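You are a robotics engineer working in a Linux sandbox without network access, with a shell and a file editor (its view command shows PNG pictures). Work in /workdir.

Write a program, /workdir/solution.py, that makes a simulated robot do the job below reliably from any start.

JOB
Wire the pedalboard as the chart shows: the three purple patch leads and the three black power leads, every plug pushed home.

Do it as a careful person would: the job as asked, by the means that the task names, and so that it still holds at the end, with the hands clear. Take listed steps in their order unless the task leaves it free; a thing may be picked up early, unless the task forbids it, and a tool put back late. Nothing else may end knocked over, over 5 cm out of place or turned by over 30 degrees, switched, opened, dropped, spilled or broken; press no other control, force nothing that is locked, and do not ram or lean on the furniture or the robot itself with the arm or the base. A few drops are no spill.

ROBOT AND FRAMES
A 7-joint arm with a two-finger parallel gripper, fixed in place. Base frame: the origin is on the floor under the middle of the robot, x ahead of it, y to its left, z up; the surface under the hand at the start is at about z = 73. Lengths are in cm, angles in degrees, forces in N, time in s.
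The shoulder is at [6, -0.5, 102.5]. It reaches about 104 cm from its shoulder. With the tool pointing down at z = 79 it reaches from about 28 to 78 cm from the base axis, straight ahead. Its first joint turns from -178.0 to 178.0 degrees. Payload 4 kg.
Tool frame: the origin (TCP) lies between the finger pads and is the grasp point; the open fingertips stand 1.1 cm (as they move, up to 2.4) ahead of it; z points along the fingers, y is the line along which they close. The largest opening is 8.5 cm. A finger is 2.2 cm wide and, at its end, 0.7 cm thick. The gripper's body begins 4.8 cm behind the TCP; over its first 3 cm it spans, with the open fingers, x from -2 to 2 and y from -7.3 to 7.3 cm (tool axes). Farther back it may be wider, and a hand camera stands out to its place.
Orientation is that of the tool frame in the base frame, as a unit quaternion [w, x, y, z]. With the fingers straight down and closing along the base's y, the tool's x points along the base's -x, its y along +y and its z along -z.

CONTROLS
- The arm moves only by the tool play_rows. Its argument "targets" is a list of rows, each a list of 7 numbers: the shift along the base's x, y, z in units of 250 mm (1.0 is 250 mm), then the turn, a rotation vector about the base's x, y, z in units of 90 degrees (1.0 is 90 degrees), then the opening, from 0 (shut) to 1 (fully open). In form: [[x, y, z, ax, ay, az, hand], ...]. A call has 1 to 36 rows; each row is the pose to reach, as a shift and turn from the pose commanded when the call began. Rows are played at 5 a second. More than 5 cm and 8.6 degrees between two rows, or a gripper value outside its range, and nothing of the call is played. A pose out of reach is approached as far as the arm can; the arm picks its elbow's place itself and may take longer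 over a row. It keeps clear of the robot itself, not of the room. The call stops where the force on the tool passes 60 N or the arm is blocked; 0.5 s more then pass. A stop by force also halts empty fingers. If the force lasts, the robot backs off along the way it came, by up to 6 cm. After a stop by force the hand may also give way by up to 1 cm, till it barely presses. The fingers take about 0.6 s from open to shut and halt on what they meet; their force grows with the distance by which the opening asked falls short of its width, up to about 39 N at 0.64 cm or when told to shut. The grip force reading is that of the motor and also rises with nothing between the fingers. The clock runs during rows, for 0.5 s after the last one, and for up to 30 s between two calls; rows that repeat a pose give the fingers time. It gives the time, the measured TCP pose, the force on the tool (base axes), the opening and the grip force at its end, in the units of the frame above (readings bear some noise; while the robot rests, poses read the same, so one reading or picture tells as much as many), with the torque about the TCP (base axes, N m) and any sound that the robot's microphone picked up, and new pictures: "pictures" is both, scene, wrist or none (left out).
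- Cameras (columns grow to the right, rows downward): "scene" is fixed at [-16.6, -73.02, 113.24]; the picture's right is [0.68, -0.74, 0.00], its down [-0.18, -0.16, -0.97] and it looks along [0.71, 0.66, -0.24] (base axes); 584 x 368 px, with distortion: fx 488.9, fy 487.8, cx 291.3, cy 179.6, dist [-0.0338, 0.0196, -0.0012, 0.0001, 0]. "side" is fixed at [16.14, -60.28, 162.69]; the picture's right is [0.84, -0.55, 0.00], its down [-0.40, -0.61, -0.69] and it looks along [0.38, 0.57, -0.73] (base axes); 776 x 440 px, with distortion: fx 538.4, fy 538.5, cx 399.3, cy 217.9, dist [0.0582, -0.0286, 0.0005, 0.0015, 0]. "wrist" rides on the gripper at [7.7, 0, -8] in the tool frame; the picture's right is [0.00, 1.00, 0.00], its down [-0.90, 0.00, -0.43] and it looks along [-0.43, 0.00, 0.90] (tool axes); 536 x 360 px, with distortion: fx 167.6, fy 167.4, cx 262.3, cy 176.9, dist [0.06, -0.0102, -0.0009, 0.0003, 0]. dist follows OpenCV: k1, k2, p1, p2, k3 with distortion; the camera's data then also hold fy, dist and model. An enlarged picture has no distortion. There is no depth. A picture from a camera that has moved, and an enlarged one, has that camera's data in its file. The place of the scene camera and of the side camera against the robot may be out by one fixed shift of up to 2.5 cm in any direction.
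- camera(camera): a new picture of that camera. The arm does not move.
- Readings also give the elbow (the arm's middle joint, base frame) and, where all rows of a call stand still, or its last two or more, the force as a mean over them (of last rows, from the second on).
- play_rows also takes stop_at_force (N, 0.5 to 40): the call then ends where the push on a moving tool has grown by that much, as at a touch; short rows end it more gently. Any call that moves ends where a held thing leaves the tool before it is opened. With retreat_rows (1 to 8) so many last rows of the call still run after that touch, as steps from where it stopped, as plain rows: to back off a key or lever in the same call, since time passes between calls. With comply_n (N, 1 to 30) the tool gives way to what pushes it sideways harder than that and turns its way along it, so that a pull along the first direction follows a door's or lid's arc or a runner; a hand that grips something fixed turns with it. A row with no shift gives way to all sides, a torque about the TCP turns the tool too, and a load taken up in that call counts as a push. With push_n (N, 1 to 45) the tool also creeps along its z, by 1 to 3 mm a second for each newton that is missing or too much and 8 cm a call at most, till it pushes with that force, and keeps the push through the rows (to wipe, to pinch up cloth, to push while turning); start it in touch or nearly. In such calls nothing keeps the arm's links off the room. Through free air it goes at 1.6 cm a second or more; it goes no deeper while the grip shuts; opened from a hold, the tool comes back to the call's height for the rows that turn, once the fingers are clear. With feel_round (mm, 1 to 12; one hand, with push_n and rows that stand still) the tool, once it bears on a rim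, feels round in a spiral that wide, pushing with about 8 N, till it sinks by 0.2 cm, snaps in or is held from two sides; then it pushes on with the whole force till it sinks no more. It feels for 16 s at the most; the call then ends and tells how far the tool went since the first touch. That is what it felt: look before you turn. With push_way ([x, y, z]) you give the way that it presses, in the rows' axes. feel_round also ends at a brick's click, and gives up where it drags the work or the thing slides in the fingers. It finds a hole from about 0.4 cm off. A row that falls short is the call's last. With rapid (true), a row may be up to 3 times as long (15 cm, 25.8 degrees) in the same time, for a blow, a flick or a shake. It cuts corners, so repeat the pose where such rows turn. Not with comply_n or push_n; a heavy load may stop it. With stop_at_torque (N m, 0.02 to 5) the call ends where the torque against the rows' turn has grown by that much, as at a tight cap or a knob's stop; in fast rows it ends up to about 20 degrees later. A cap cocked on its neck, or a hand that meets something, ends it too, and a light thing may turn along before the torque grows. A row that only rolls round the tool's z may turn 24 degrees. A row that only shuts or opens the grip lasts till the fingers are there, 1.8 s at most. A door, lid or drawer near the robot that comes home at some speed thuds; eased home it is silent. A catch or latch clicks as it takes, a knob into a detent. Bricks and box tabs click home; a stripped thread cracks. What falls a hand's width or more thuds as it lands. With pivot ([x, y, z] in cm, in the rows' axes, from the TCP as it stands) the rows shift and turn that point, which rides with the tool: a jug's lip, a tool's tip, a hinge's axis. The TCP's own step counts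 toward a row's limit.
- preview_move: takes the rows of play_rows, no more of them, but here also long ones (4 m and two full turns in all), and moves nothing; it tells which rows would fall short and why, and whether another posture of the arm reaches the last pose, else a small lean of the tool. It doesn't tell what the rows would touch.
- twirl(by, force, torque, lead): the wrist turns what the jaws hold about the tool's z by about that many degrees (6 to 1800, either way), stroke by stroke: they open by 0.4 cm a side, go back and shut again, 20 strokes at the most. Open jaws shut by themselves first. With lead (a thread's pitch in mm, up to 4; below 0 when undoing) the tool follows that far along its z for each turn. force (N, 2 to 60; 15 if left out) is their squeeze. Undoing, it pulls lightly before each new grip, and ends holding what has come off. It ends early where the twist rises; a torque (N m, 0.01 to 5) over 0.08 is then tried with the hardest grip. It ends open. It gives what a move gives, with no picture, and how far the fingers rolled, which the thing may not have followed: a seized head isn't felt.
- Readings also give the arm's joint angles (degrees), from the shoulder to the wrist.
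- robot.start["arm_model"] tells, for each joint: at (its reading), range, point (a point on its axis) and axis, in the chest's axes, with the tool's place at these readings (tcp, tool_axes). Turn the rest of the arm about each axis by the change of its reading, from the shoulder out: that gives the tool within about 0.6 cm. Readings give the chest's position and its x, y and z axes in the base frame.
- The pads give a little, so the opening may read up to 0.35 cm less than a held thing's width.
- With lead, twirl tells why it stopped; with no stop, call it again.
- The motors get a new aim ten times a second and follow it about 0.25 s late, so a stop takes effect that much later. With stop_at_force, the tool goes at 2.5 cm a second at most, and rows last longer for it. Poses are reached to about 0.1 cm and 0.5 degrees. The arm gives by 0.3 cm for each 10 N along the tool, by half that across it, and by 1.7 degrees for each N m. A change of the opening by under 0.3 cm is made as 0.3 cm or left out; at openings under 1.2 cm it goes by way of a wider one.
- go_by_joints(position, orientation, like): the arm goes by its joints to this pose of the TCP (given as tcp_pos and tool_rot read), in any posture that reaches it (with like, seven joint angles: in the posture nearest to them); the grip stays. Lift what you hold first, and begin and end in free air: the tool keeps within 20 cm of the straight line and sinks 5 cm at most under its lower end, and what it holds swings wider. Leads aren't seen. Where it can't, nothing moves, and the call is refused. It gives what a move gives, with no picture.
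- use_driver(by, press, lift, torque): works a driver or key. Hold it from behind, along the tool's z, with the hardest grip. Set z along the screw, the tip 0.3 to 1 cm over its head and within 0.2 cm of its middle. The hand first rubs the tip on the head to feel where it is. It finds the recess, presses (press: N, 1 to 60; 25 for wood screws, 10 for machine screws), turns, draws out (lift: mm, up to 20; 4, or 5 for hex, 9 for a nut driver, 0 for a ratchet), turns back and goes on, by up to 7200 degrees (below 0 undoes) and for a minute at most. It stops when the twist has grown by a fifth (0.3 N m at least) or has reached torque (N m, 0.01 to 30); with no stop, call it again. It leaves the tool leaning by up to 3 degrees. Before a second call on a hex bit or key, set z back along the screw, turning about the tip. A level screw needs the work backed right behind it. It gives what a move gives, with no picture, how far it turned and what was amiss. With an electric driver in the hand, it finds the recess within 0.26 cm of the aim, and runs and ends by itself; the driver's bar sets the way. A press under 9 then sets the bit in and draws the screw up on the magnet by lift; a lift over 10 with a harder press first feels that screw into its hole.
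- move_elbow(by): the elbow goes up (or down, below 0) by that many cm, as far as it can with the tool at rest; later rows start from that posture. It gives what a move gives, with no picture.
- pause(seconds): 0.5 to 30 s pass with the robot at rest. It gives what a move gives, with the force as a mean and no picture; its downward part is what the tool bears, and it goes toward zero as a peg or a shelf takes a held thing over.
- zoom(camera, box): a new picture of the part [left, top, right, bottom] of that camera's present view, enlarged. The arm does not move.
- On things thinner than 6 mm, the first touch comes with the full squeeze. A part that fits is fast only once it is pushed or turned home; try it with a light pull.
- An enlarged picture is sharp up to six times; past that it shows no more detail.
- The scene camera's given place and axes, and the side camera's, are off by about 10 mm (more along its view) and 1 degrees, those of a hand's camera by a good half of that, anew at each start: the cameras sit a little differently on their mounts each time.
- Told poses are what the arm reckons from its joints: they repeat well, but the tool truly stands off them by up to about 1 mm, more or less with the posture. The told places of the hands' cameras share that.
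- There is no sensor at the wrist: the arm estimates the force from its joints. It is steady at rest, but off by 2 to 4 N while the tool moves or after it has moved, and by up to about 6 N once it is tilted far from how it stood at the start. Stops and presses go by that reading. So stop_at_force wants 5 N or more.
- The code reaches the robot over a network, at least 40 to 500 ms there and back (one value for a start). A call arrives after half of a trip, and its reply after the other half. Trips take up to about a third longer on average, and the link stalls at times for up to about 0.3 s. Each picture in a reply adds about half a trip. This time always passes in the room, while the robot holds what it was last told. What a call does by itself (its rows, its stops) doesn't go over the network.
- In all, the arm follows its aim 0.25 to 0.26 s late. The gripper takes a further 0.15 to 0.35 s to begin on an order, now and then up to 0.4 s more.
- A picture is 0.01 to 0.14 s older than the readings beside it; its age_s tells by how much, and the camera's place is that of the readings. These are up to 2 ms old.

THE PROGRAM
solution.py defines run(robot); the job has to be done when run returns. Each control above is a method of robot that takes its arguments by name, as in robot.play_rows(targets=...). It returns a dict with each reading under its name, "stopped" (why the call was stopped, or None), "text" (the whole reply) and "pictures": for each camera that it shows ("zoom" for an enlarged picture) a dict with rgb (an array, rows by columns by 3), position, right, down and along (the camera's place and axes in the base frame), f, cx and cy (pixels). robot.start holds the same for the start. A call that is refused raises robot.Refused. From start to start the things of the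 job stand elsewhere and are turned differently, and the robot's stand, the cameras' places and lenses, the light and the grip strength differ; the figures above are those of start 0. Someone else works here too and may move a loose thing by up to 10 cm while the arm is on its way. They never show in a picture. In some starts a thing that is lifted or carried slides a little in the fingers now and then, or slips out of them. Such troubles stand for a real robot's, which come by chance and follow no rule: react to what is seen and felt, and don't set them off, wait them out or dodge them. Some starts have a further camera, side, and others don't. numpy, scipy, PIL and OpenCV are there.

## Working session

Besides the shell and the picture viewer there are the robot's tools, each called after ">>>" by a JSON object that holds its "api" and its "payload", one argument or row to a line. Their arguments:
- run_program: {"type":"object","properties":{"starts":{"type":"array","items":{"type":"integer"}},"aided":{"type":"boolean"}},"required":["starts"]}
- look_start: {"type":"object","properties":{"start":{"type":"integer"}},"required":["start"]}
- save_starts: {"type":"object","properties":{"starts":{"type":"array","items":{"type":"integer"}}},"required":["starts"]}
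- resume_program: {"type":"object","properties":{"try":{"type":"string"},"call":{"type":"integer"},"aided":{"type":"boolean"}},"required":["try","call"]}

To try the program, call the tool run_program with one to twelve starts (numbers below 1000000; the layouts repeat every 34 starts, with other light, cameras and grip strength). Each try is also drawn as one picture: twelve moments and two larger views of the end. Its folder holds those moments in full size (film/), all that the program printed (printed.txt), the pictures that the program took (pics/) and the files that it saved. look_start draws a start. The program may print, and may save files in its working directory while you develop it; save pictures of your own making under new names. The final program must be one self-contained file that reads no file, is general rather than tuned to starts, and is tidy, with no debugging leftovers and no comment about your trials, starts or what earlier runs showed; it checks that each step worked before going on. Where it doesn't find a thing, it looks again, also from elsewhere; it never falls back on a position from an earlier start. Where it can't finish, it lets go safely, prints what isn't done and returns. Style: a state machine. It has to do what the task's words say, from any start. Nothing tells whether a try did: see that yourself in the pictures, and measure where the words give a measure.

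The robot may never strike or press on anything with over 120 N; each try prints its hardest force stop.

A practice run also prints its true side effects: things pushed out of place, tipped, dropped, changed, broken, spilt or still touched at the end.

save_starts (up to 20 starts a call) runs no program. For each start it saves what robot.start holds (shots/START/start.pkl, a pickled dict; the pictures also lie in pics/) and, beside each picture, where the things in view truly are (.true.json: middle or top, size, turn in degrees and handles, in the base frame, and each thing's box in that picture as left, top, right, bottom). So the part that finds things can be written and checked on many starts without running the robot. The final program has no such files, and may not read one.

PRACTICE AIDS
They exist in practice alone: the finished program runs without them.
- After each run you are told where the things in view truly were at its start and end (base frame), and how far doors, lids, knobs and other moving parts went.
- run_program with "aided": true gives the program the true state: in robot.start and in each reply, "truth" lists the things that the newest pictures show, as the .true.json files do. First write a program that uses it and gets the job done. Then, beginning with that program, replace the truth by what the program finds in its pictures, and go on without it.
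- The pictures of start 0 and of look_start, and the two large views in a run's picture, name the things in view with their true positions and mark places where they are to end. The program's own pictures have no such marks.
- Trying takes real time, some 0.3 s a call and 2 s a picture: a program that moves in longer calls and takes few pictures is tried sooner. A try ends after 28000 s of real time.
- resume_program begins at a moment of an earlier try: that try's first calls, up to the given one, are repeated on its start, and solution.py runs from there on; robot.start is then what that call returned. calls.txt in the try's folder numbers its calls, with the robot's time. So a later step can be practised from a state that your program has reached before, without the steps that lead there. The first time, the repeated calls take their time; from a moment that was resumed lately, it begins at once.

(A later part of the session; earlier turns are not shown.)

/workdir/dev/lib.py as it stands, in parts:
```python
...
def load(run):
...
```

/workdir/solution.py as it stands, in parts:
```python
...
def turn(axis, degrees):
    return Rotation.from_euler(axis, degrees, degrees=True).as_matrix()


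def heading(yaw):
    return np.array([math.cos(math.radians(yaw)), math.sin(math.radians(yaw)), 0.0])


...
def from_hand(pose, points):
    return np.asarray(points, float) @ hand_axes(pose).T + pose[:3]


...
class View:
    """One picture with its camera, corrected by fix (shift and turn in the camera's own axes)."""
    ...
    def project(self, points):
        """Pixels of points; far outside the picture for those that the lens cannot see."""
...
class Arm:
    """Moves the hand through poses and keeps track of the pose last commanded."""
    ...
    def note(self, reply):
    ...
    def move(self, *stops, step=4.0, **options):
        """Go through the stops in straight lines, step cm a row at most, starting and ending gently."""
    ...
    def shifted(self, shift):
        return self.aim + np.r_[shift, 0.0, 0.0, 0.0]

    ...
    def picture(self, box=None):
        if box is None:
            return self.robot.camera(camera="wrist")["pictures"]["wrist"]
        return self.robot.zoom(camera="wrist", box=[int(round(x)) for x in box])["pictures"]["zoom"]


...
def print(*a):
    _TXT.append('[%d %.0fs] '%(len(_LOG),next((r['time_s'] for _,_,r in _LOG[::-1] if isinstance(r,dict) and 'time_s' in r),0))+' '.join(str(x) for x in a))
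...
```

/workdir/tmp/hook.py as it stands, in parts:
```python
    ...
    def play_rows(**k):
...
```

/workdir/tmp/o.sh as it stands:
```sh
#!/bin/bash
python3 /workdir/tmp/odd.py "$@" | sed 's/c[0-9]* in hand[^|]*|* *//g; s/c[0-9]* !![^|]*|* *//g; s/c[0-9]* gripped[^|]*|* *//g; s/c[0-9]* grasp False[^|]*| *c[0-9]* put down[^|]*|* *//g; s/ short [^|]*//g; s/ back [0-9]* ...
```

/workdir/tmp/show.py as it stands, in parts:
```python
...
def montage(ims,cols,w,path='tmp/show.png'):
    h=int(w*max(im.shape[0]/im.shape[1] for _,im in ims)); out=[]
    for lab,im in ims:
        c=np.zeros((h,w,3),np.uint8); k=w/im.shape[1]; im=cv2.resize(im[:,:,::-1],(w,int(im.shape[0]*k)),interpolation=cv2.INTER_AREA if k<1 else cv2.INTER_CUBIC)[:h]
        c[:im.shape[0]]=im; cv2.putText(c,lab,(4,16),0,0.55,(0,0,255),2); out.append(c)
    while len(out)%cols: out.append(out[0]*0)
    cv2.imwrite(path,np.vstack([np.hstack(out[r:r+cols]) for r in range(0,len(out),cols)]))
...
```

>>> {"api": "run_program", "payload": {
  "starts": [377436,387637,397838,408039,418240,428441,438642,448843,459044,469245,479446,489647]
}}

```text
start 377436: the program ran to its end; ended at 766 s after 476 calls; force stops 0; side effects: none; picture: runs/034_start377436/film.png
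truly, at the start (base frame, cm): purple patch lead middle [66.4, 33.3, 73.3]; purple jack plug middle [72.3, 24.1, 73.6], turned -159.0 degrees; purple jack plug middle [68.4, 22.5, 73.6], turned -159.0 degrees; purple patch lead middle [44.2, 21.2, 74.5]; purple jack plug middle [55.0, 23.4, 74.8], turned -90.0 degrees; purple jack plug middle [55.0, 19.2, 74.8], turned -90.0 degrees; purple patch lead middle [34.2, 6.7, 74.5]; purple jack plug middle [36.3, -4.1, 74.8], turned 180.0 degrees; purple jack plug middle [32.1, -4.1, 74.8], turned -180.0 degrees; black power lead middle [34.3, -31.4, 74.5]; black power plug middle [32.1, -20.2, 74.8], turned 0.0 degrees; black power plug middle [36.3, -20.2, 74.8], turned 0.0 degrees; black power lead middle [77.7, -42.1, 73.3]; black power plug middle [71.0, -32.9, 73.6], turned 25.0 degrees; black power plug middle [74.8, -31.1, 73.6], turned 25.0 degrees; black power lead middle [45.1, -44.8, 74.5]
truly, at the end (base frame, cm): purple patch lead middle [37.2, 7.0, 76.5]; purple jack plug middle [47.5, 9.7, 78.5], turned -90.0 degrees; purple jack plug middle [47.6, 4.8, 78.5], turned -90.0 degrees; purple patch lead middle [37.1, -25.2, 76.7]; purple jack plug middle [47.5, -23.2, 78.5], turned -90.0 degrees; purple jack plug middle [47.6, -27.6, 78.5], turned -90.0 degrees; purple patch lead middle [38.0, -9.2, 76.4]; purple jack plug middle [47.5, -1.4, 78.5], turned -90.0 degrees; purple jack plug middle [47.6, -17.0, 78.5], turned -90.0 degrees; black power lead middle [36.4, -12.9, 76.4]; black power plug middle [46.9, -6.1, 78.5], turned -90.0 degrees; black power plug middle [46.9, -20.1, 78.5], turned -90.0 degrees; black power lead middle [38.0, -5.9, 77.1]; black power plug middle [46.9, -12.3, 78.5],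 turned 90.0 degrees; black power plug middle [46.9, 1.7, 78.5], turned 91.0 degrees; black power lead middle [37.4, -19.9, 76.6]
[477 766s] All six leads are plugged in.

start 387637: the program ran to its end; ended at 710 s after 403 calls; force stops 0; side effects: none; picture: runs/034_start387637/film.png
truly, at the start (base frame, cm): purple patch lead middle [71.6, 45.2, 73.3]; purple jack plug middle [78.4, 36.5, 73.6], turned -153.0 degrees; purple jack plug middle [74.6, 34.6, 73.6], turned -153.0 degrees; purple patch lead middle [43.5, 46.7, 74.5]; purple jack plug middle [54.3, 48.8, 74.8], turned -90.0 degrees; purple jack plug middle [54.2, 44.6, 74.8], turned -90.0 degrees; purple patch lead middle [33.3, 32.3, 74.5]; purple jack plug middle [35.4, 21.5, 74.8], turned 180.0 degrees; purple jack plug middle [31.2, 21.5, 74.8], turned 180.0 degrees; black power lead middle [33.1, -5.8, 74.5]; black power plug middle [31.1, 5.4, 74.8], turned 0.0 degrees; black power plug middle [35.3, 5.4, 74.8], turned 0.0 degrees; black power lead middle [71.8, -31.0, 73.3]; black power plug middle [69.1, -19.9, 73.6], turned 3.0 degrees; black power plug middle [73.3, -19.7, 73.6], turned 3.0 degrees; black power lead middle [43.9, -19.3, 74.5]
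truly, at the end (base frame, cm): purple patch lead middle [36.4, 33.0, 76.5]; purple jack plug middle [46.7, 35.2, 78.5], turned -91.0 degrees; purple jack plug middle [46.8, 30.3, 78.5], turned -90.0 degrees; purple patch lead middle [36.0, 0.3, 76.7]; purple jack plug middle [46.6, 2.3, 78.5], turned -91.0 degrees; purple jack plug middle [46.4, -2.1, 78.5], turned -90.0 degrees; purple patch lead middle [37.0, 16.3, 76.4]; purple jack plug middle [46.6, 24.1, 78.5], turned -90.0 degrees; purple jack plug middle [46.6, 8.5, 78.5], turned -91.0 degrees; black power lead middle [35.4, 12.7, 76.4]; black power plug middle [46.0, 19.4, 78.5], turned -90.0 degrees; black power plug middle [45.9, 5.4, 78.5], turned -91.0 degrees; black power lead middle [36.7, 20.5, 76.7]; black power plug middle [45.9, 13.2, 78.5], turned -91.0 degrees; black power plug middle [46.0, 27.2, 78.5], turned -90.0 degrees; black power lead middle [36.3, 5.6, 76.6]
[404 710s] All six leads are plugged in.

start 397838: the program ran to its end; ended at 918 s after 442 calls; force stops 0; side effects: none; picture: runs/034_start397838/film.png
truly, at the start (base frame, cm): purple patch lead middle [34.1, 80.5, 73.3]; purple jack plug middle [42.0, 72.8, 73.6], turned -145.0 degrees; purple jack plug middle [38.5, 70.4, 73.6], turned -145.0 degrees; purple patch lead middle [17.6, 56.5, 74.5]; purple jack plug middle [23.7, 65.6, 74.8], turned -45.0 degrees; purple jack plug middle [26.7, 62.7, 74.8], turned -45.0 degrees; purple patch lead middle [20.8, 39.2, 74.5]; purple jack plug middle [29.9, 33.0, 74.8], turned -135.0 degrees; purple jack plug middle [27.0, 30.1, 74.8], turned -135.0 degrees; black power lead middle [47.9, 12.3, 74.5]; black power plug middle [38.4, 18.7,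 74.8], turned 45.0 degrees; black power plug middle [41.4, 21.7, 74.8], turned 45.0 degrees; black power lead middle [83.2, 21.5, 73.3]; black power plug middle [76.8, 30.9, 73.6], turned 23.0 degrees; black power plug middle [80.6, 32.6, 73.6], turned 23.0 degrees; black power lead middle [65.0, 10.5, 74.5]
truly, at the end (base frame, cm): purple patch lead middle [22.6, 41.6, 76.5]; purple jack plug middle [28.2, 50.8, 78.5], turned -45.0 degrees; purple jack plug middle [31.6, 47.3, 78.5], turned -45.0 degrees; purple patch lead middle [45.5, 18.6, 76.8]; purple jack plug middle [51.4, 27.5, 78.5], turned -45.0 degrees; purple jack plug middle [54.5, 24.4, 78.5], turned -45.0 degrees; purple patch lead middle [34.8, 30.6, 76.3]; purple jack plug middle [36.0, 42.9, 78.5], turned -45.0 degrees; purple jack plug middle [47.1, 31.9, 78.5], turned -45.0 degrees; black power lead middle [36.3, 26.8, 76.3]; black power plug middle [38.8, 39.1, 78.5], turned -45.0 degrees; black power plug middle [48.7, 29.2, 78.5], turned -45.0 degrees; black power lead middle [32.3, 33.1, 76.8]; black power plug middle [43.2, 34.7, 78.5], turned 135.0 degrees; black power plug middle [33.3, 44.6, 78.5], turned 137.0 degrees; black power lead middle [41.8, 22.7, 76.6]
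[443 918s] All six leads are plugged in.

start 408039: the program ran to its end; ended at 805 s after 415 calls; force stops 0; side effects: none; picture: runs/034_start408039/film.png
truly, at the start (base frame, cm): purple patch lead middle [75.0, 27.3, 73.3]; purple jack plug middle [75.4, 16.2, 73.6], turned 171.0 degrees; purple jack plug middle [71.3, 16.9, 73.6], turned 171.0 degrees; purple patch lead middle [43.5, 20.6, 74.5]; purple jack plug middle [54.4, 22.7, 74.8], turned -90.0 degrees; purple jack plug middle [54.3, 18.5, 74.8], turned -90.0 degrees; purple patch lead middle [33.4, 6.2, 74.5]; purple jack plug middle [35.5, -4.6, 74.8], turned 180.0 degrees; purple jack plug middle [31.3, -4.6, 74.8], turned 180.0 degrees; black power lead middle [33.3, -32.0, 74.5]; black power plug middle [31.2, -20.7, 74.8], turned 0.0 degrees; black power plug middle [35.4, -20.8, 74.8], turned 0.0 degrees; black power lead middle [69.6, -49.9, 73.3]; black power plug middle [68.4, -38.6, 73.6], turned -5.0 degrees; black power plug middle [72.6, -38.9, 73.6], turned -5.0 degrees; black power lead middle [44.1, -45.4, 74.5]
truly, at the end (base frame, cm): purple patch lead middle [36.5, 6.4, 76.5]; purple jack plug middle [46.9, 9.1, 78.5], turned -90.0 degrees; purple jack plug middle [46.8, 4.2, 78.5], turned -90.0 degrees; purple patch lead middle [36.1, -25.7, 76.8]; purple jack plug middle [46.7, -23.8, 78.5], turned -90.0 degrees; purple jack plug middle [46.6, -28.2, 78.5], turned -90.0 degrees; purple patch lead middle [37.2, -9.8, 76.4]; purple jack plug middle [46.8, -2.0, 78.5], turned -90.0 degrees; purple jack plug middle [46.7, -17.6, 78.5], turned -91.0 degrees; black power lead middle [35.5, -13.4, 76.4]; black power plug middle [46.1, -6.7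, 78.5], turned -90.0 degrees; black power plug middle [46.0, -20.7, 78.5], turned -91.0 degrees; black power lead middle [37.1, -6.3, 77.1]; black power plug middle [46.1, 1.1, 78.5], turned -89.0 degrees; black power plug middle [46.0, -12.9, 78.5], turned -91.0 degrees; black power lead middle [36.5, -20.4, 76.6]
[416 804s] All six leads are plugged in.

start 418240: the program ran to its end; ended at 764 s after 410 calls; force stops 0; side effects: none; picture: runs/034_start418240/film.png
truly, at the start (base frame, cm): purple patch lead middle [65.6, 27.8, 73.3]; purple jack plug middle [68.5, 17.2, 73.6], turned -176.0 degrees; purple jack plug middle [64.3, 16.9, 73.6], turned -176.0 degrees; purple patch lead middle [43.5, 19.6, 74.5]; purple jack plug middle [54.3, 21.8, 74.8], turned -90.0 degrees; purple jack plug middle [54.4, 17.5, 74.8], turned -90.0 degrees; purple patch lead middle [33.6, 5.1, 74.5]; purple jack plug middle [35.8, -5.7, 74.8], turned -180.0 degrees; purple jack plug middle [31.6, -5.8, 74.8], turned -180.0 degrees; black power lead middle [33.8, -33.1, 74.5]; black power plug middle [31.6, -21.9, 74.8], turned 0.0 degrees; black power plug middle [35.8, -21.9, 74.8], turned 0.0 degrees; black power lead middle [66.8, -51.2, 73.3]; black power plug middle [69.1, -40.0, 73.6], turned -22.0 degrees; black power plug middle [73.0, -41.6, 73.6], turned -22.0 degrees; black power lead middle [44.7, -46.4, 74.5]
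truly, at the end (base frame, cm): purple patch lead middle [36.7, 5.4, 76.5]; purple jack plug middle [47.0, 8.1, 78.5], turned -90.0 degrees; purple jack plug middle [47.1, 3.2, 78.5], turned -90.0 degrees; purple patch lead middle [36.7, -26.9, 76.7]; purple jack plug middle [47.2, -24.8, 78.5], turned -90.0 degrees; purple jack plug middle [47.2, -29.2, 78.5], turned -90.0 degrees; purple patch lead middle [37.5, -11.0, 76.4]; purple jack plug middle [47.0, -3.0, 78.5], turned -90.0 degrees; purple jack plug middle [47.1, -18.6, 78.5], turned -90.0 degrees; black power lead middle [35.9, -14.6, 76.4]; black power plug middle [46.4, -7.7, 78.5], turned -90.0 degrees; black power plug middle [46.5, -21.7, 78.5], turned -90.0 degrees; black power lead middle [37.3, -7.5, 76.9]; black power plug middle [46.4, -13.9, 78.5], turned -89.0 degrees; black power plug middle [46.3, 0.1, 78.5], turned 92.0 degrees; black power lead middle [36.9, -21.5, 76.6]
[411 763s] All six leads are plugged in.

start 428441: the program ran to its end; ended at 693 s after 415 calls; force stops 0; side effects: none; picture: runs/034_start428441/film.png
truly, at the start (base frame, cm): purple patch lead middle [73.6, 42.9, 73.3]; purple jack plug middle [74.9, 31.9, 73.6], turned 176.0 degrees; purple jack plug middle [70.7, 32.3, 73.6], turned 176.0 degrees; purple patch lead middle [44.1, 33.8, 74.5]; purple jack plug middle [55.0, 35.9, 74.8], turned -90.0 degrees; purple jack plug middle [54.9, 31.7, 74.8], turned -90.0 degrees; purple patch lead middle [34.0, 19.4, 74.5]; purple jack plug middle [36.1, 8.6, 74.8], turned 180.0 degrees; purple jack plug middle [31.9, 8.6, 74.8], turned 180.0 degrees; black power lead middle [33.9, -18.8, 74.5]; black power plug middle [31.8, -7.5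, 74.8], turned 0.0 degrees; black power plug middle [36.0, -7.6, 74.8], turned 0.0 degrees; black power lead middle [69.8, -36.7, 73.3]; black power plug middle [67.1, -25.6, 73.6], turned 3.0 degrees; black power plug middle [71.3, -25.4, 73.6], turned 3.0 degrees; black power lead middle [44.6, -32.2, 74.5]
truly, at the end (base frame, cm): purple patch lead middle [37.6, 20.0, 76.5]; purple jack plug middle [48.1, 22.4, 78.5], turned -90.0 degrees; purple jack plug middle [48.0, 17.5, 78.5], turned -91.0 degrees; purple patch lead middle [37.0, -12.3, 76.7]; purple jack plug middle [47.5, -10.5, 78.5], turned -91.0 degrees; purple jack plug middle [47.5, -14.9, 78.5], turned -91.0 degrees; purple patch lead middle [38.2, 3.7, 76.4]; purple jack plug middle [47.9, 11.3, 78.5], turned -91.0 degrees; purple jack plug middle [47.6, -4.3, 78.5], turned -91.0 degrees; black power lead middle [36.6, -0.1, 76.3]; black power plug middle [47.2, 6.6, 78.5], turned -91.0 degrees; black power plug middle [47.0, -7.4, 78.5], turned -91.0 degrees; black power lead middle [38.0, 7.8, 76.8]; black power plug middle [47.1, 0.4, 78.5], turned -91.0 degrees; black power plug middle [47.3, 14.4, 78.5], turned -90.0 degrees; black power lead middle [37.5, -7.0, 76.6]
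[416 693s] All six leads are plugged in.

start 438642: the program ran to its end; ended at 774 s after 424 calls; force stops 0; side effects: none; picture: runs/034_start438642/film.png
truly, at the start (base frame, cm): purple patch lead middle [33.9, 73.5, 73.3]; purple jack plug middle [41.1, 65.2, 73.6], turned -150.0 degrees; purple jack plug middle [37.4, 63.1, 73.6], turned -150.0 degrees; purple patch lead middle [18.4, 51.0, 74.5]; purple jack plug middle [24.5, 60.2, 74.8], turned -45.0 degrees; purple jack plug middle [27.5, 57.2, 74.8], turned -45.0 degrees; purple patch lead middle [21.6, 33.7, 74.5]; purple jack plug middle [30.7, 27.6, 74.8], turned -135.0 degrees; purple jack plug middle [27.8, 24.6, 74.8], turned -135.0 degrees; black power lead middle [48.7, 6.9, 74.5]; black power plug middle [39.2, 13.3, 74.8], turned 45.0 degrees; black power plug middle [42.2, 16.2, 74.8], turned 45.0 degrees; black power lead middle [84.4, 15.0, 73.3]; black power plug middle [76.1, 22.9, 73.6], turned 35.0 degrees; black power plug middle [79.6, 25.3, 73.6], turned 35.0 degrees; black power lead middle [65.8, 5.1, 74.5]
truly, at the end (base frame, cm): purple patch lead middle [23.4, 36.1, 76.5]; purple jack plug middle [28.9, 45.4, 78.5], turned -45.0 degrees; purple jack plug middle [32.4, 41.9, 78.5], turned -45.0 degrees; purple patch lead middle [46.3, 13.2, 76.8]; purple jack plug middle [52.2, 22.2, 78.5], turned -45.0 degrees; purple jack plug middle [55.3, 19.0, 78.5], turned -45.0 degrees; purple patch lead middle [35.7, 25.1, 76.3]; purple jack plug middle [36.8, 37.5, 78.5], turned -45.0 degrees; purple jack plug middle [47.8, 26.5, 78.5], turned -45.0 degrees; black power lead middle [37.0, 21.4, 76.3]; black power plug middle [39.6, 33.7, 78.5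], turned -45.0 degrees; black power plug middle [49.5, 23.8, 78.5], turned -46.0 degrees; black power lead middle [33.0, 27.6, 76.8]; black power plug middle [44.0, 29.3, 78.5], turned 131.0 degrees; black power plug middle [34.1, 39.2, 78.5], turned 138.0 degrees; black power lead middle [42.6, 17.2, 76.6]
[425 774s] All six leads are plugged in.

start 448843: the program ran to its end; ended at 708 s after 419 calls; force stops 0; side effects: none; picture: runs/034_start448843/film.png
truly, at the start (base frame, cm): purple patch lead middle [20.0, 77.8, 73.3]; purple jack plug middle [30.2, 73.8, 73.6], turned -123.0 degrees; purple jack plug middle [28.0, 70.3, 73.6], turned -123.0 degrees; purple patch lead middle [9.4, 58.2, 74.5]; purple jack plug middle [15.4, 67.4, 74.8], turned -45.0 degrees; purple jack plug middle [18.4, 64.5, 74.8], turned -44.0 degrees; purple patch lead middle [12.7, 40.9, 74.5]; purple jack plug middle [21.9, 34.9, 74.8], turned -135.0 degrees; purple jack plug middle [18.9, 31.9, 74.8], turned -134.0 degrees; black power lead middle [39.9, 14.3, 74.5]; black power plug middle [30.4, 20.6, 74.8], turned 45.0 degrees; black power plug middle [33.4, 23.6, 74.8], turned 46.0 degrees; black power lead middle [76.2, 21.6, 73.3]; black power plug middle [70.0, 31.4, 73.6], turned 17.0 degrees; black power plug middle [74.0, 32.7, 73.6], turned 17.0 degrees; black power lead middle [57.1, 12.6, 74.5]
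truly, at the end (base frame, cm): purple patch lead middle [14.5, 43.2, 76.5]; purple jack plug middle [19.8, 52.5, 78.5], turned -44.0 degrees; purple jack plug middle [23.4, 49.1, 78.5], turned -44.0 degrees; purple patch lead middle [37.4, 20.6, 76.7]; purple jack plug middle [43.4, 29.5, 78.5], turned -45.0 degrees; purple jack plug middle [46.5, 26.4, 78.5], turned -45.0 degrees; purple patch lead middle [26.8, 32.4, 76.4]; purple jack plug middle [27.8, 44.8, 78.5], turned -44.0 degrees; purple jack plug middle [38.9, 33.8, 78.5], turned -45.0 degrees; black power lead middle [28.2, 28.7, 76.4]; black power plug middle [30.7, 41.0, 78.5], turned -44.0 degrees; black power plug middle [40.7, 31.2, 78.5], turned -45.0 degrees; black power lead middle [23.8, 34.9, 76.8]; black power plug middle [35.1, 36.7, 78.5], turned -45.0 degrees; black power plug middle [25.1, 46.5, 78.5], turned 136.0 degrees; black power lead middle [33.8, 24.6, 76.6]
[420 708s] All six leads are plugged in.

start 459044: the program ran to its end; ended at 782 s after 440 calls; force stops 0; side effects: none; picture: runs/034_start459044/film.png
truly, at the start (base frame, cm): purple patch lead middle [64.9, 39.3, 73.3]; purple jack plug middle [67.5, 28.6, 73.6], turned -177.0 degrees; purple jack plug middle [63.3, 28.4, 73.6], turned -177.0 degrees; purple patch lead middle [42.6, 30.6, 74.5]; purple jack plug middle [53.4, 32.7, 74.8], turned -90.0 degrees; purple jack plug middle [53.4, 28.5, 74.8], turned -90.0 degrees; purple patch lead middle [32.5, 16.2, 74.5]; purple jack plug middle [34.6, 5.4, 74.8], turned 180.0 degrees; purple jack plug middle [30.4, 5.4, 74.8], turned 180.0 degrees; black power lead middle [32.4, -21.9, 74.5]; black power plug middle [30.3, -10.7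, 74.8], turned 0.0 degrees; black power plug middle [34.5, -10.7, 74.8], turned 0.0 degrees; black power lead middle [68.4, -38.5, 73.3]; black power plug middle [65.7, -27.4, 73.6], turned 3.0 degrees; black power plug middle [69.9, -27.2, 73.6], turned 3.0 degrees; black power lead middle [43.2, -35.4, 74.5]
truly, at the end (base frame, cm): purple patch lead middle [35.5, 16.4, 76.5]; purple jack plug middle [45.8, 19.2, 78.5], turned -90.0 degrees; purple jack plug middle [45.9, 14.3, 78.5], turned -90.0 degrees; purple patch lead middle [35.3, -15.8, 76.6]; purple jack plug middle [45.7, -13.7, 78.5], turned -90.0 degrees; purple jack plug middle [45.8, -18.1, 78.5], turned -90.0 degrees; purple patch lead middle [36.3, 0.3, 76.4]; purple jack plug middle [45.9, 8.1, 78.5], turned -90.0 degrees; purple jack plug middle [45.8, -7.5, 78.5], turned -91.0 degrees; black power lead middle [34.6, -3.4, 76.4]; black power plug middle [45.2, 3.4, 78.5], turned -90.0 degrees; black power plug middle [45.1, -10.6, 78.5], turned -91.0 degrees; black power lead middle [36.0, 4.6, 76.8]; black power plug middle [45.1, -2.8, 78.5], turned -91.0 degrees; black power plug middle [45.2, 11.2, 78.5], turned -90.0 degrees; black power lead middle [35.7, -10.1, 76.5]
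[441 782s] All six leads are plugged in.

start 469245: the program ran to its end; ended at 638 s after 386 calls; force stops 0; side effects: none; picture: runs/034_start469245/film.png
truly, at the start (base frame, cm): purple patch lead middle [72.3, 40.0, 73.3]; purple jack plug middle [72.6, 29.0, 73.6], turned 170.0 degrees; purple jack plug middle [68.4, 29.7, 73.6], turned 170.0 degrees; purple patch lead middle [43.0, 33.3, 74.5]; purple jack plug middle [53.9, 35.3, 74.8], turned -91.0 degrees; purple jack plug middle [53.8, 31.1, 74.8], turned -90.0 degrees; purple patch lead middle [32.9, 18.9, 74.5]; purple jack plug middle [34.9, 8.1, 74.8], turned 179.0 degrees; purple jack plug middle [30.7, 8.2, 74.8], turned 180.0 degrees; black power lead middle [32.6, -19.2, 74.5]; black power plug middle [30.5, -8.0, 74.8], turned -1.0 degrees; black power plug middle [34.7, -8.0, 74.8], turned -1.0 degrees; black power lead middle [64.5, -33.4, 73.3]; black power plug middle [65.0, -22.0, 73.6], turned -13.0 degrees; black power plug middle [69.0, -23.0, 73.6], turned -13.0 degrees; black power lead middle [43.2, -32.7, 74.5]
truly, at the end (base frame, cm): purple patch lead middle [35.9, 19.0, 76.4]; purple jack plug middle [46.2, 21.8, 78.5], turned -91.0 degrees; purple jack plug middle [46.3, 16.9, 78.5], turned -90.0 degrees; purple patch lead middle [35.4, -13.0, 76.7]; purple jack plug middle [46.0, -11.1, 78.5], turned -91.0 degrees; purple jack plug middle [45.8, -15.5, 78.5], turned -91.0 degrees; purple patch lead middle [36.5, 3.0, 76.4]; purple jack plug middle [46.2, 10.7, 78.5], turned -90.0 degrees; purple jack plug middle [46.1, -4.9, 78.5], turned -91.0 degrees; black power lead middle [34.9, -0.7, 76.3]; black power plug middle [45.4, 6.0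, 78.5], turned -90.0 degrees; black power plug middle [45.3, -8.0, 78.5], turned -92.0 degrees; black power lead middle [36.2, 7.0, 76.6]; black power plug middle [45.4, -0.2, 78.5], turned -92.0 degrees; black power plug middle [45.5, 13.8, 78.5], turned -90.0 degrees; black power lead middle [35.8, -7.7, 76.5]
[387 638s] All six leads are plugged in.

start 479446: the program ran to its end; ended at 685 s after 404 calls; force stops 0; side effects: none; picture: runs/034_start479446/film.png
truly, at the start (base frame, cm): purple patch lead middle [69.4, 31.6, 73.3]; purple jack plug middle [69.0, 20.6, 73.6], turned 167.0 degrees; purple jack plug middle [64.9, 21.5, 73.6], turned 167.0 degrees; purple patch lead middle [43.1, 25.4, 74.5]; purple jack plug middle [53.9, 27.6, 74.8], turned -90.0 degrees; purple jack plug middle [53.9, 23.4, 74.8], turned -90.0 degrees; purple patch lead middle [33.1, 10.9, 74.5]; purple jack plug middle [35.2, 0.1, 74.8], turned -180.0 degrees; purple jack plug middle [31.0, 0.1, 74.8], turned -180.0 degrees; black power lead middle [33.2, -27.2, 74.5]; black power plug middle [31.1, -16.0, 74.8], turned 0.0 degrees; black power plug middle [35.3, -16.0, 74.8], turned 0.0 degrees; black power lead middle [65.3, -47.8, 73.3]; black power plug middle [65.9, -36.4, 73.6], turned -14.0 degrees; black power plug middle [69.9, -37.4, 73.6], turned -14.0 degrees; black power lead middle [44.1, -40.6, 74.5]
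truly, at the end (base frame, cm): purple patch lead middle [36.1, 11.2, 76.5]; purple jack plug middle [46.5, 13.9, 78.5], turned -90.0 degrees; purple jack plug middle [46.5, 9.0, 78.5], turned -90.0 degrees; purple patch lead middle [36.0, -21.1, 76.7]; purple jack plug middle [46.5, -19.0, 78.5], turned -90.0 degrees; purple jack plug middle [46.6, -23.4, 78.5], turned -90.0 degrees; purple patch lead middle [36.9, -5.1, 76.4]; purple jack plug middle [46.5, 2.8, 78.5], turned -90.0 degrees; purple jack plug middle [46.5, -12.8, 78.5], turned -90.0 degrees; black power lead middle [35.3, -8.6, 76.4]; black power plug middle [45.8, -1.9, 78.5], turned -89.0 degrees; black power plug middle [45.9, -15.8, 78.5], turned -91.0 degrees; black power lead middle [36.7, -1.3, 76.8]; black power plug middle [45.8, -8.0, 78.5], turned -89.0 degrees; black power plug middle [45.8, 5.9, 78.5], turned 91.0 degrees; black power lead middle [36.3, -15.7, 76.6]
[405 685s] All six leads are plugged in.

start 489647: the program ran to its end; ended at 688 s after 401 calls; force stops 0; side effects: none; picture: runs/034_start489647/film.png
truly, at the start (base frame, cm): purple patch lead middle [74.1, 42.0, 73.3]; purple jack plug middle [73.1, 31.1, 73.6], turned 163.0 degrees; purple jack plug middle [69.0, 32.3, 73.6], turned 163.0 degrees; purple patch lead middle [42.4, 36.3, 74.5]; purple jack plug middle [53.1, 38.7, 74.8], turned -89.0 degrees; purple jack plug middle [53.2, 34.5, 74.8], turned -89.0 degrees; purple patch lead middle [32.7, 21.6, 74.5]; purple jack plug middle [35.1, 10.9, 74.8], turned -179.0 degrees; purple jack plug middle [30.9, 10.8, 74.8], turned -179.0 degrees; black power lead middle [33.6, -16.5, 74.5]; black power plug middle [31.2,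 -5.4, 74.8], turned 1.0 degrees; black power plug middle [35.5, -5.3, 74.8], turned 1.0 degrees; black power lead middle [73.7, -36.7, 73.3]; black power plug middle [66.9, -27.6, 73.6], turned 26.0 degrees; black power plug middle [70.7, -25.7, 73.6], turned 26.0 degrees; black power lead middle [44.8, -29.7, 74.5]
truly, at the end (base frame, cm): purple patch lead middle [35.6, 22.0, 76.5]; purple jack plug middle [46.0, 24.9, 78.5], turned -88.0 degrees; purple jack plug middle [46.1, 20.0, 78.5], turned -89.0 degrees; purple patch lead middle [36.3, -10.2, 76.7]; purple jack plug middle [46.7, -8.0, 78.5], turned -89.0 degrees; purple jack plug middle [46.8, -12.4, 78.5], turned -89.0 degrees; purple patch lead middle [36.9, 5.8, 76.4]; purple jack plug middle [46.3, 13.8, 78.5], turned -89.0 degrees; purple jack plug middle [46.6, -1.8, 78.5], turned -89.0 degrees; black power lead middle [35.3, 2.0, 76.3]; black power plug middle [45.7, 9.1, 78.5], turned -88.0 degrees; black power plug middle [46.0, -4.9, 78.5], turned -89.0 degrees; black power lead middle [36.5, 10.0, 76.8]; black power plug middle [45.8, 2.9, 78.5], turned -89.0 degrees; black power plug middle [45.5, 16.9, 78.5], turned -88.0 degrees; black power lead middle [36.5, -4.9, 76.6]
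[402 688s] All six leads are plugged in.
```

```bash
cd /workdir && tmp/o.sh 034 | cut -c1-700; grep -A3 TILT runs/034*/notes.txt | grep -E "TILT|in hand" | cut -c10-120; echo; grep -E "socket \[" runs/034_start428441/notes.txt | tr -s ' ' | tr '\n' ';'
```

```text
== 034_start377436 c313 press 0.36 19 2 | c314 MISS BOOST 18V | c321 press 0.38 19 2 | c322 MISS BOOST 18V | c330 MISS BOOST 18V | c339 MISS BOOST 18V | c348 press 0.77 18 -1 | c349 MISS BOOST 18V | c352 put down [-9. 15. 1.] 0
== 034_start387637 
== 034_start397838 c271 grasp False [-48. 32. 0.]| 
== 034_start408039 c271 no grasp | 
== 034_start418240 
== 034_start428441 c364 stop 1.76 15 | c368 rock 2.95 | c369 rock 3.29 | c370 rock 3.36 | c371 MISS BOOST IN | c375 socket [0.38 0.06] | c378 press 2.43 19 3 | c379 rock 3.09 | c380 rock 3.42 snap | c403 socket [0.38 0.1 ] | c413 seat PHASER IN 0.33 0.03 1.03 | c415 seat PHASER 9V 0.32 0.07 0.96 | c415 seat REVERB 12V 0.41 0.02 0.95 | c415 seat PHASER OUT 0.42 0.08 1.01 | c415 seat REVERB IN 0.43 0.07 0.98
== 034_start438642 c156 POWER 12V plug [ 7.8 -33.6 0.6] -1 free 0.11 -3 score 0.67 0.69 | 
== 034_start448843 c156 POWER 12V plug [ 7.8 -33.5 0.6] -1 free 0.17 0 score 0.65 0.67 | c267 BOOST 18V plug [ 23.3 -34.4 -0.6] 60 free -0.04 -6 score 0.63 0.65 | 
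== 034_start459044 c199 NO SOCKET | c201 put down [ -9. -22. 1.] 0 | c314 NO SOCKET | c316 put down [-9. 16. 1.] 0 | c329 BOOST 18V plug [-9.1 16. 0.6] 0 free 0.25 -7 score 0.72 0.88 PROPPED
== 034_start469245 
== 034_start479446 c158 POWER 12V plug [ 7.8 -33.6 0.6] -1 free 0.20 -1 score 0.66 0.69 | 
== 034_start489647 
start377436/notes.txt:[301 495s]    gripped 0.37 d-0.41 y-0.00 (0.8 0.6) 1.09 TILT 6.1
start377436/notes.txt-[310 521s]    in hand 0.14 d-0.07 y0.06 (1.0 1.1) 1.12
start397838/notes.txt:[313 643s]    gripped 0.30 d-0.32 y-0.05 (0.8 0.9) 1.12 TILT 4.8
start397838/notes.txt-[322 673s]    in hand 0.21 d0.10 y0.00 (1.0 1.1) 1.08
start418240/notes.txt:[305 567s]    gripped 0.44 d0.48 y-0.30 (0.9 0.7) 1.12 TILT 5.7
start418240/notes.txt-[314 595s]    in hand 0.18 d-0.01 y0.10 (1.0 1.1) 1.09
start479446/notes.txt:[56 101s]    gripped 0.03 d-0.08 y-0.02 (0.8 1.1) 1.27 TILT 1.5
start479446/notes.txt-[64 123s]    in hand -0.04 d-0.04 y0.08 (0.8 1.1) 1.27

[64 120s] socket [-0.04 0.03];[90 157s] socket [ 0.03 -0.01];[118 208s] socket [ 0.03 -0.02];[144 246s] socket [-0. 0.01];[172 291s] socket [0.02 0.02];[198 328s] socket [-0.04 -0.01];[227 378s] socket [ 0.08 -0.01];[252 416s] socket [-0.01 -0. ];[283 475s] socket [-0.04 0.01];[310 514s] socket [0.08 0. ];[361 601s] socket [-0.05 -0.03];[375 628s] socket [0.38 0.06];[403 674s] socket [0.38 0.1 ];
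```

```bash
cd /workdir && awk -F'[][ ]' '$2>=262 && $2<=385' runs/034_start377436/notes.txt | cut -c1-110; echo; awk -F'[][ ]' '$2>=345 && $2<=385' runs/034_start428441/notes.txt | cut -c1-110; python3 tmp/show.py 4 400 034_start377436:294,296,301,310,318,326,335,344 034_start459044:199,314,218,344
```

```text
[272 444s] BOOST 18V plug [ 27.4 -22.8  -0.6] 115 free 0.24 -11 score 0.82 0.89 
[277 456s]    grasp False [  0. -10.  -7.] short -0.05 width 1.12
[281 460s]    put down [ -1. -32.   1.] 55 back 11
[288 477s]    follow 1.00 [-0.02  0.03] 0.04
[294 484s] BOOST 18V plug [ -2.5 -31.5   0.6] 110 free 0.05 4 score 0.79 0.80 
[299 494s]    grasp True [0. 0. 0.] short -0.00 width 1.09
[301 495s]    gripped 0.37 d-0.41 y-0.00 (0.8 0.6) 1.09 TILT 6.1
[310 521s]    in hand 0.14 d-0.07 y0.06 (1.0 1.1) 1.12
[310 521s]    socket [ 0.06 -0.02]
[312 524s]    stop 0.20 9
[313 526s]    press 0.36 19 2 
[314 527s]    MISS
[318 531s]    in hand 0.10 d-0.14 y0.02 (1.0 1.1) 1.12
[318 531s]    socket [0.02 0.  ]
[320 533s]    stop 0.29 9
[321 535s]    press 0.38 19 2 
[322 536s]    MISS
[326 540s]    in hand -0.00 d-0.07 y-0.01 (1.0 1.1) 1.12
[326 540s]    socket [ 0.02 -0.  ]
[328 542s]    stop 0.32 9
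[329 544s]    press 0.40 16 2 
[330 545s]    MISS
[334 549s]    in hand 0.07 d-0.10 y0.02 (0.8 1.1) 1.12
[334 549s]    socket [0.02 0.02]
[336 552s]    stop 0.43 9
[337 553s]    press 0.54 15 2 
[338 554s]    press 0.62 16 -1 
[339 555s]    MISS
[343 559s]    in hand -0.12 d-0.02 y-0.02 (0.7 1.2) 1.12
[343 559s]    socket [-0.05 -0.03]
[345 562s]    stop 0.56 9
[346 563s]    press 0.65 14 2 
[347 564s]    press 0.69 16 1 
[348 565s]    press 0.77 18 -1 
[349 566s]    MISS
[352 569s]    put down [-9. 15.  1.] 0 back 11
[359 583s]    follow 1.00 [0.   0.06] -0.05
[365 590s] BOOST 18V plug [-9.3 15.   0.6] -7 free 0.08 2 score 0.86 0.87 
[370 597s]    grasp True [0. 0. 0.] short 0.01 width 1.22
[372 598s]    gripped 0.13 d-0.31 y0.04 (1.0 1.0) 1.22 
[380 619s]    in hand 0.19 d-0.03 y0.02 (1.0 1.1) 1.15
[380 619s]    socket [ 0.01 -0.07]
[382 621s]    stop 0.33 9
[383 623s]    press 0.79 10 0 
[384 624s]    press 1.24 7 -2 snap

[346 571s] BOOST IN plug [ 8.9 31.9  0.7] -61 free 0.28 -0 score 1.11 1.15 
[351 580s]    grasp True [0. 0. 0.] short -0.05 width 1.28
[353 581s]    gripped 0.02 d-0.08 y0.00 (1.0 1.2) 1.28 
[361 601s]    in hand 0.04 d-0.10 y-0.06 (0.8 1.1) 1.28
[361 601s]    socket [-0.05 -0.03]
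[363 605s]    stop 1.51 9
[364 607s]    stop 1.76 15
[365 608s]    press 2.64 10 -1 
[366 609s]    press 2.64 14 -1 
[367 610s]    press 2.67 17 1 
[368 614s]    rock 2.95 
[369 618s]    rock 3.29 
[370 622s]    rock 3.36 
[371 623s]    MISS
[375 628s]    in hand -0.14 d0.01 y0.02 (1.0 1.2) 1.28
[375 628s]    socket [0.38 0.06]
[377 632s]    stop 1.88 9
[378 634s]    press 2.43 19 3 
[379 638s]    rock 3.09 
[380 642s]    rock 3.42 snap
```

View /workdir/tmp/show.png

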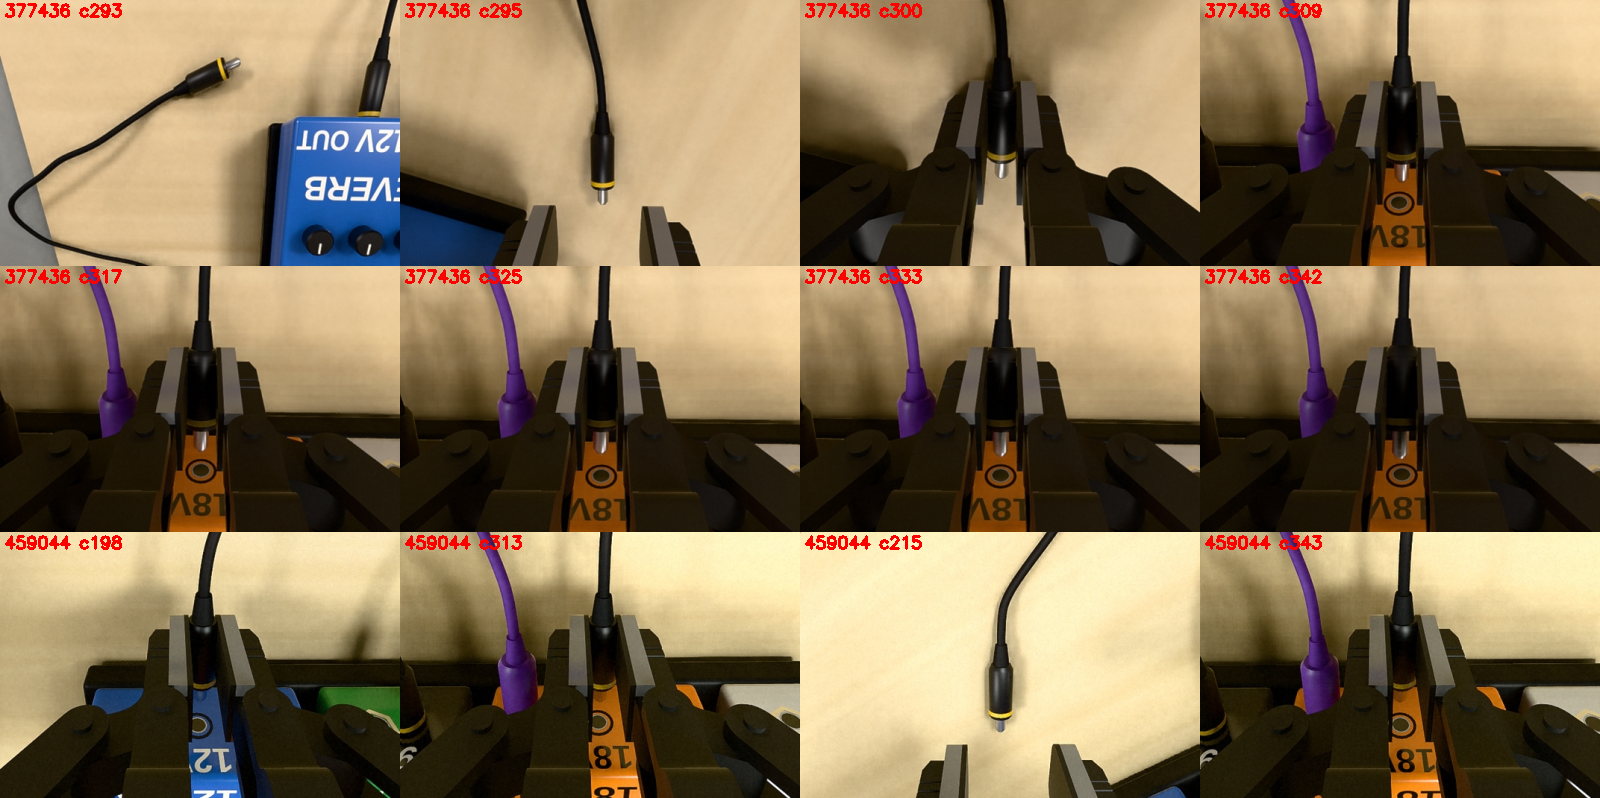

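```bash
cd /workdir && grep -l feel_round runs/*/solution.py | head -3; sed -n 60,160p src/d_arm.py; sed -n 305,312p runs/034_start377436/calls.txt; cat runs/034_start377436/pics/000_scene.json; ls runs/034_start377436/pics | head -4
```

```text
        down = -hand_axes(pose)[:, 2]
        wrist = pose[:3] - down * self.hand_length - self.shoulder
        distance, span = np.linalg.norm(wrist), self.upper_arm + self.forearm
        if not 0.345 * span < distance < 0.98 * span - spare or not -140 < pose[3] - bearing(wrist) < 168:
            return False
        rise = math.asin(wrist[2] / distance) - math.acos(
            (distance ** 2 + self.forearm ** 2 - self.upper_arm ** 2) / (2 * distance * self.forearm))
        bend = math.degrees(math.acos(down @ (math.cos(rise) * heading(bearing(wrist)) + math.sin(rise) * UP)))
        unbent = math.atan2(down[2], down @ heading(bearing(wrist))) > rise - math.radians(3)
        return bend < 112 - 2 * spare and not unbent

    def within_reach(self, pose):
        """The pose, tilted toward the shoulder as far as is needed to reach it."""
        outward = heading(self.azimuth(pose) - pose[3])
        for tilt in range(60):
            tilted = pose + np.r_[0, 0, 0, 0, tilt * outward[:2]]
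            if self.reaches(tilted, spare=3.0):
                return tilted
        return pose

    def play(self, poses, **options):
        """Play one row for each pose; True if the arm got through all of them."""
        for first in range(0, len(poses), 36):
            part, start = poses[first:first + 36], hand_axes(self.aim)
            turns = Rotation.from_matrix([hand_axes(p) @ start.T for p in part]).as_rotvec(degrees=True)
            rows = [[*map(float, (p[:3] - self.aim[:3]) / 25), *map(float, t / 90), self.opening / FULL_OPENING]
                    for p, t in zip(part, turns)]
            reply = self.robot.play_rows(targets=rows, **options)
            self.aim = part[-1].copy()
            self.note(reply)
            error = np.abs(self.pose - self.aim)
            if self.halted or "out of reach" in reply["text"] and (error[:3].max() > 0.3 or error[3:].max() > 2):
                self.aim = self.pose
                return False
        return True

    def move(self, *stops, step=4.0, **options):
        """Go through the stops in straight lines, step cm a row at most, starting and ending gently."""
        stops = np.array([self.aim, *stops])
        changes = np.diff(stops, axis=0)
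        marks = np.r_[0, np.cumsum(1e-6 + np.maximum(np.linalg.norm(changes[:, :3], axis=1) / step,
                                                     np.abs(changes[:, 3:]).sum(1) / 7.0))]
        ease = min(4, math.ceil(marks[-1]))
        speeds = np.convolve(np.ones(math.ceil(marks[-1])), np.ones(ease))
        times = np.cumsum(speeds) / speeds.sum() * marks[-1]
        poses = np.array([np.interp(times, marks, values) for values in stops.T]).T
        done = self.play([*poses, poses[-1]], **options)
        self.aim = self.pose
        return done

    def settle(self):
        self.note(self.robot.pause(seconds=0.5))
        self.aim = self.pose

    def shifted(self, shift):
        return self.aim + np.r_[shift, 0.0, 0.0, 0.0]

    def set_opening(self, opening):
        self.opening = opening
        self.play([self.aim] * 4)

    def turn_wrist_over(self):
        """Swing the hand out till it nearly lines up with the forearm, where turning the wrist over is a short way."""
        if self.joints[5] < 0:
            return
        wrist, axes = from_hand(self.aim, self.hand_length * UP), hand_axes(self.aim)
        side, swing = self.azimuth(wrist), min(self.joints[5] - 24.0, 75.0)
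        tilts = [Rotation.from_rotvec(angle * heading(side - 90), degrees=True).as_matrix() @ axes
                 for angle in swing * (1 - np.cos(np.linspace(0, math.pi, 22))) / 2]
        self.play([pose_with(wrist - self.hand_length * tilt[:, 2], tilt, self.aim[3]) for tilt in tilts])
        self.take_posture(pose_of(self.aim[:3], side, swing), bend=24.0)
        self.move(pose_of(wrist - self.hand_length * UP, side))

    def take_posture(self, pose, bend=80.0):
        """Go to pose with the wrist turned over, where its last joint has room both ways."""
        side = self.azimuth(pose)
        like = [side - 15, 15, -20, 85, -165, -bend, pose[3] - side - 15]
        quaternion = np.roll(Rotation.from_matrix(hand_axes(pose) @ TOOL_IN_HAND).as_quat(), 1)
        try:
            reply = self.robot.go_by_joints(position=pose[:3].tolist(), orientation=quaternion.tolist(),
                                            like=[float(angle) for angle in like])
        except self.robot.Refused:
            return False
        self.aim = pose
        self.note(reply)
        self.aim = self.pose
        return self.joints[5] < 0

    def raise_elbow(self):
        if abs(self.joints[2]) > 35:
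            with contextlib.suppress(self.robot.Refused):
                self.note(self.robot.move_elbow(by=10))

    def picture(self, box=None):
        if box is None:
            return self.robot.camera(camera="wrist")["pictures"]["wrist"]
        return self.robot.zoom(camera="wrist", box=[int(round(x)) for x in box])["pictures"]["zoom"]


305 510.5 s play_rows
306 516.8 s play_rows
307 520.0 s play_rows
308 521.0 s pause
309 521.1 s zoom
310 522.1 s play_rows
311 523.9 s play_rows
312 525.8 s play_rows
{"position": [-8.36, -77.66, 129.85], "right": [0.7356, -0.6774, 0.0], "down": [-0.3067, -0.333, -0.8917], "along": [0.6041, 0.6559, -0.4527], "f": 488.9, "cx": 291.3, "cy": 179.6, "fy": 487.8, "dist": [-0.0338, 0.0196, -0.0012, 0.0001, 0], "model": "radial", "age_s": 0.122}000_scene.json
000_scene.png
000_side.json
000_side.png
```

```bash
cd /workdir && cat > tmp/exp_fr.py <<'E'

import pickle
def run(robot):
    st=robot.start
    first=pickle.load(open('/workdir/runs/%s/log.pkl'%RUN,'rb'))[0][2]; S=pickle.load(open('/workdir/runs/%s/state.pkl'%RUN,'rb'))
    for k in ('arm_model','chest position'): st.setdefault(k,first[k])
    arm=Arm(robot); arm.opening=0.0
    def shots():
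        for cam in first['pictures']:
            if cam=='wrist': arm.picture((163,157,363,290)); continue
            p=dict(first['pictures'][cam]); p['rgb']=None; v=View(p); x,y=v.project(from_hand(arm.pose,[2.5,0,-1.7]))
            robot.zoom(camera=cam,box=[int(x-45),int(y-30),int(x+45),int(y+30)])
    shots()
    ahead=heading(S['yaw']); p0=arm.pose.copy()
    arm.move(arm.shifted(1.2*ahead),step=0.5)
    for k in range(N):
        r=robot.play_rows(targets=[[0,0,0,0,0,0,0.0]]*3,push_n=PUSH,feel_round=ROUND,push_way=[float(a) for a in ahead])
        arm.note(r); arm.aim=arm.pose
        print(r['text'].split('time_s')[0][:500], r['time_s']-st['time_s'], r.get('heard'), r['stopped'], np.round((arm.pose-p0)[:3]@turn('z',S['yaw']),2), np.round((arm.pose-p0)[3:],1), r['force'])
        shots()
        if 'snap' in arm.sounds: break
E
(cat src/[a-e]_*.py; echo "RUN='034_start377436';PUSH=14;ROUND=5;N=1"; cat tmp/exp_fr.py) > solution.py
```

```text
(no output)
```

>>> {"api": "resume_program", "payload": {
  "try": "034_start377436",
  "call": 308
}}

```text
start 377436: the program ran to its end; ended at 535 s after 8 calls; force stops 0; side effects: pedal power4 b is still touched; picture: runs/035_start377436/film.png
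truly, at the start (base frame, cm): purple patch lead middle [66.4, 33.3, 73.3]; purple jack plug middle [72.3, 24.1, 73.6], turned -159.0 degrees; purple jack plug middle [68.4, 22.5, 73.6], turned -159.0 degrees; purple patch lead middle [44.2, 21.2, 74.5]; purple jack plug middle [55.0, 23.4, 74.8], turned -90.0 degrees; purple jack plug middle [55.0, 19.2, 74.8], turned -90.0 degrees; purple patch lead middle [34.2, 6.7, 74.5]; purple jack plug middle [36.3, -4.1, 74.8], turned 180.0 degrees; purple jack plug middle [32.1, -4.1, 74.8], turned -180.0 degrees; black power lead middle [34.3, -31.4, 74.5]; black power plug middle [32.1, -20.2, 74.8], turned 0.0 degrees; black power plug middle [36.3, -20.2, 74.8], turned 0.0 degrees; black power lead middle [77.7, -42.1, 73.3]; black power plug middle [71.0, -32.9, 73.6], turned 25.0 degrees; black power plug middle [74.8, -31.1, 73.6], turned 25.0 degrees; black power lead middle [45.1, -44.8, 74.5]
truly, at the end (base frame, cm): purple patch lead middle [66.4, 33.3, 73.3]; purple jack plug middle [72.3, 24.1, 73.6], turned -159.0 degrees; purple jack plug middle [68.4, 22.5, 73.6], turned -159.0 degrees; purple patch lead middle [37.1, -25.2, 76.7]; purple jack plug middle [47.5, -23.2, 78.5], turned -90.0 degrees; purple jack plug middle [47.6, -27.6, 78.5], turned -90.0 degrees; purple patch lead middle [37.9, -9.2, 76.4]; purple jack plug middle [47.5, -1.4, 78.5], turned -90.0 degrees; purple jack plug middle [47.6, -16.9, 78.5], turned -90.0 degrees; black power lead middle [36.4, -12.8, 76.4]; black power plug middle [46.9, -6.1, 78.5], turned -90.0 degrees; black power plug middle [46.9, -20.1, 78.5], turned -90.0 degrees; black power lead middle [33.9, 6.4, 76.3]; black power plug middle [36.9, 20.3, 74.8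], turned -15.0 degrees; black power plug middle [46.3, 1.7, 78.3], turned 94.0 degrees; black power lead middle [37.4, -19.9, 76.6]
 13.899999999999977 None stopped in row 3: it sank and bears again, or is held from two sides; the commanded pose is now the measured one [ 2.17 -0.12 -0.53] [ 0.3 -2.6 -0.1] [-0.2, 0.7, -1.9]
```

```bash
cd /workdir && cat runs/035_start377436/printed.txt | cut -c1-400; cat > tmp/pp.py <<'E'
import sys,glob,cv2
sys.path.insert(0,'/workdir/tmp')
from show import montage
ims=[]
for r in sys.argv[3:]:
    ims+=[(f.split('/')[-3][:3]+f.split('/')[-1][:4],cv2.imread(f)[:,:,::-1]) for f in sorted(glob.glob('/workdir/runs/%s*/pics/*zoom.png'%r))]
montage(ims,int(sys.argv[1]),int(sys.argv[2]),'/workdir/tmp/show.png')
E
python3 tmp/pp.py 3 500 035
```

```text
 13.899999999999977 None stopped in row 3: it sank and bears again, or is held from two sides; the commanded pose is now the measured one [ 2.17 -0.12 -0.53] [ 0.3 -2.6 -0.1] [-0.2, 0.7, -1.9]
```

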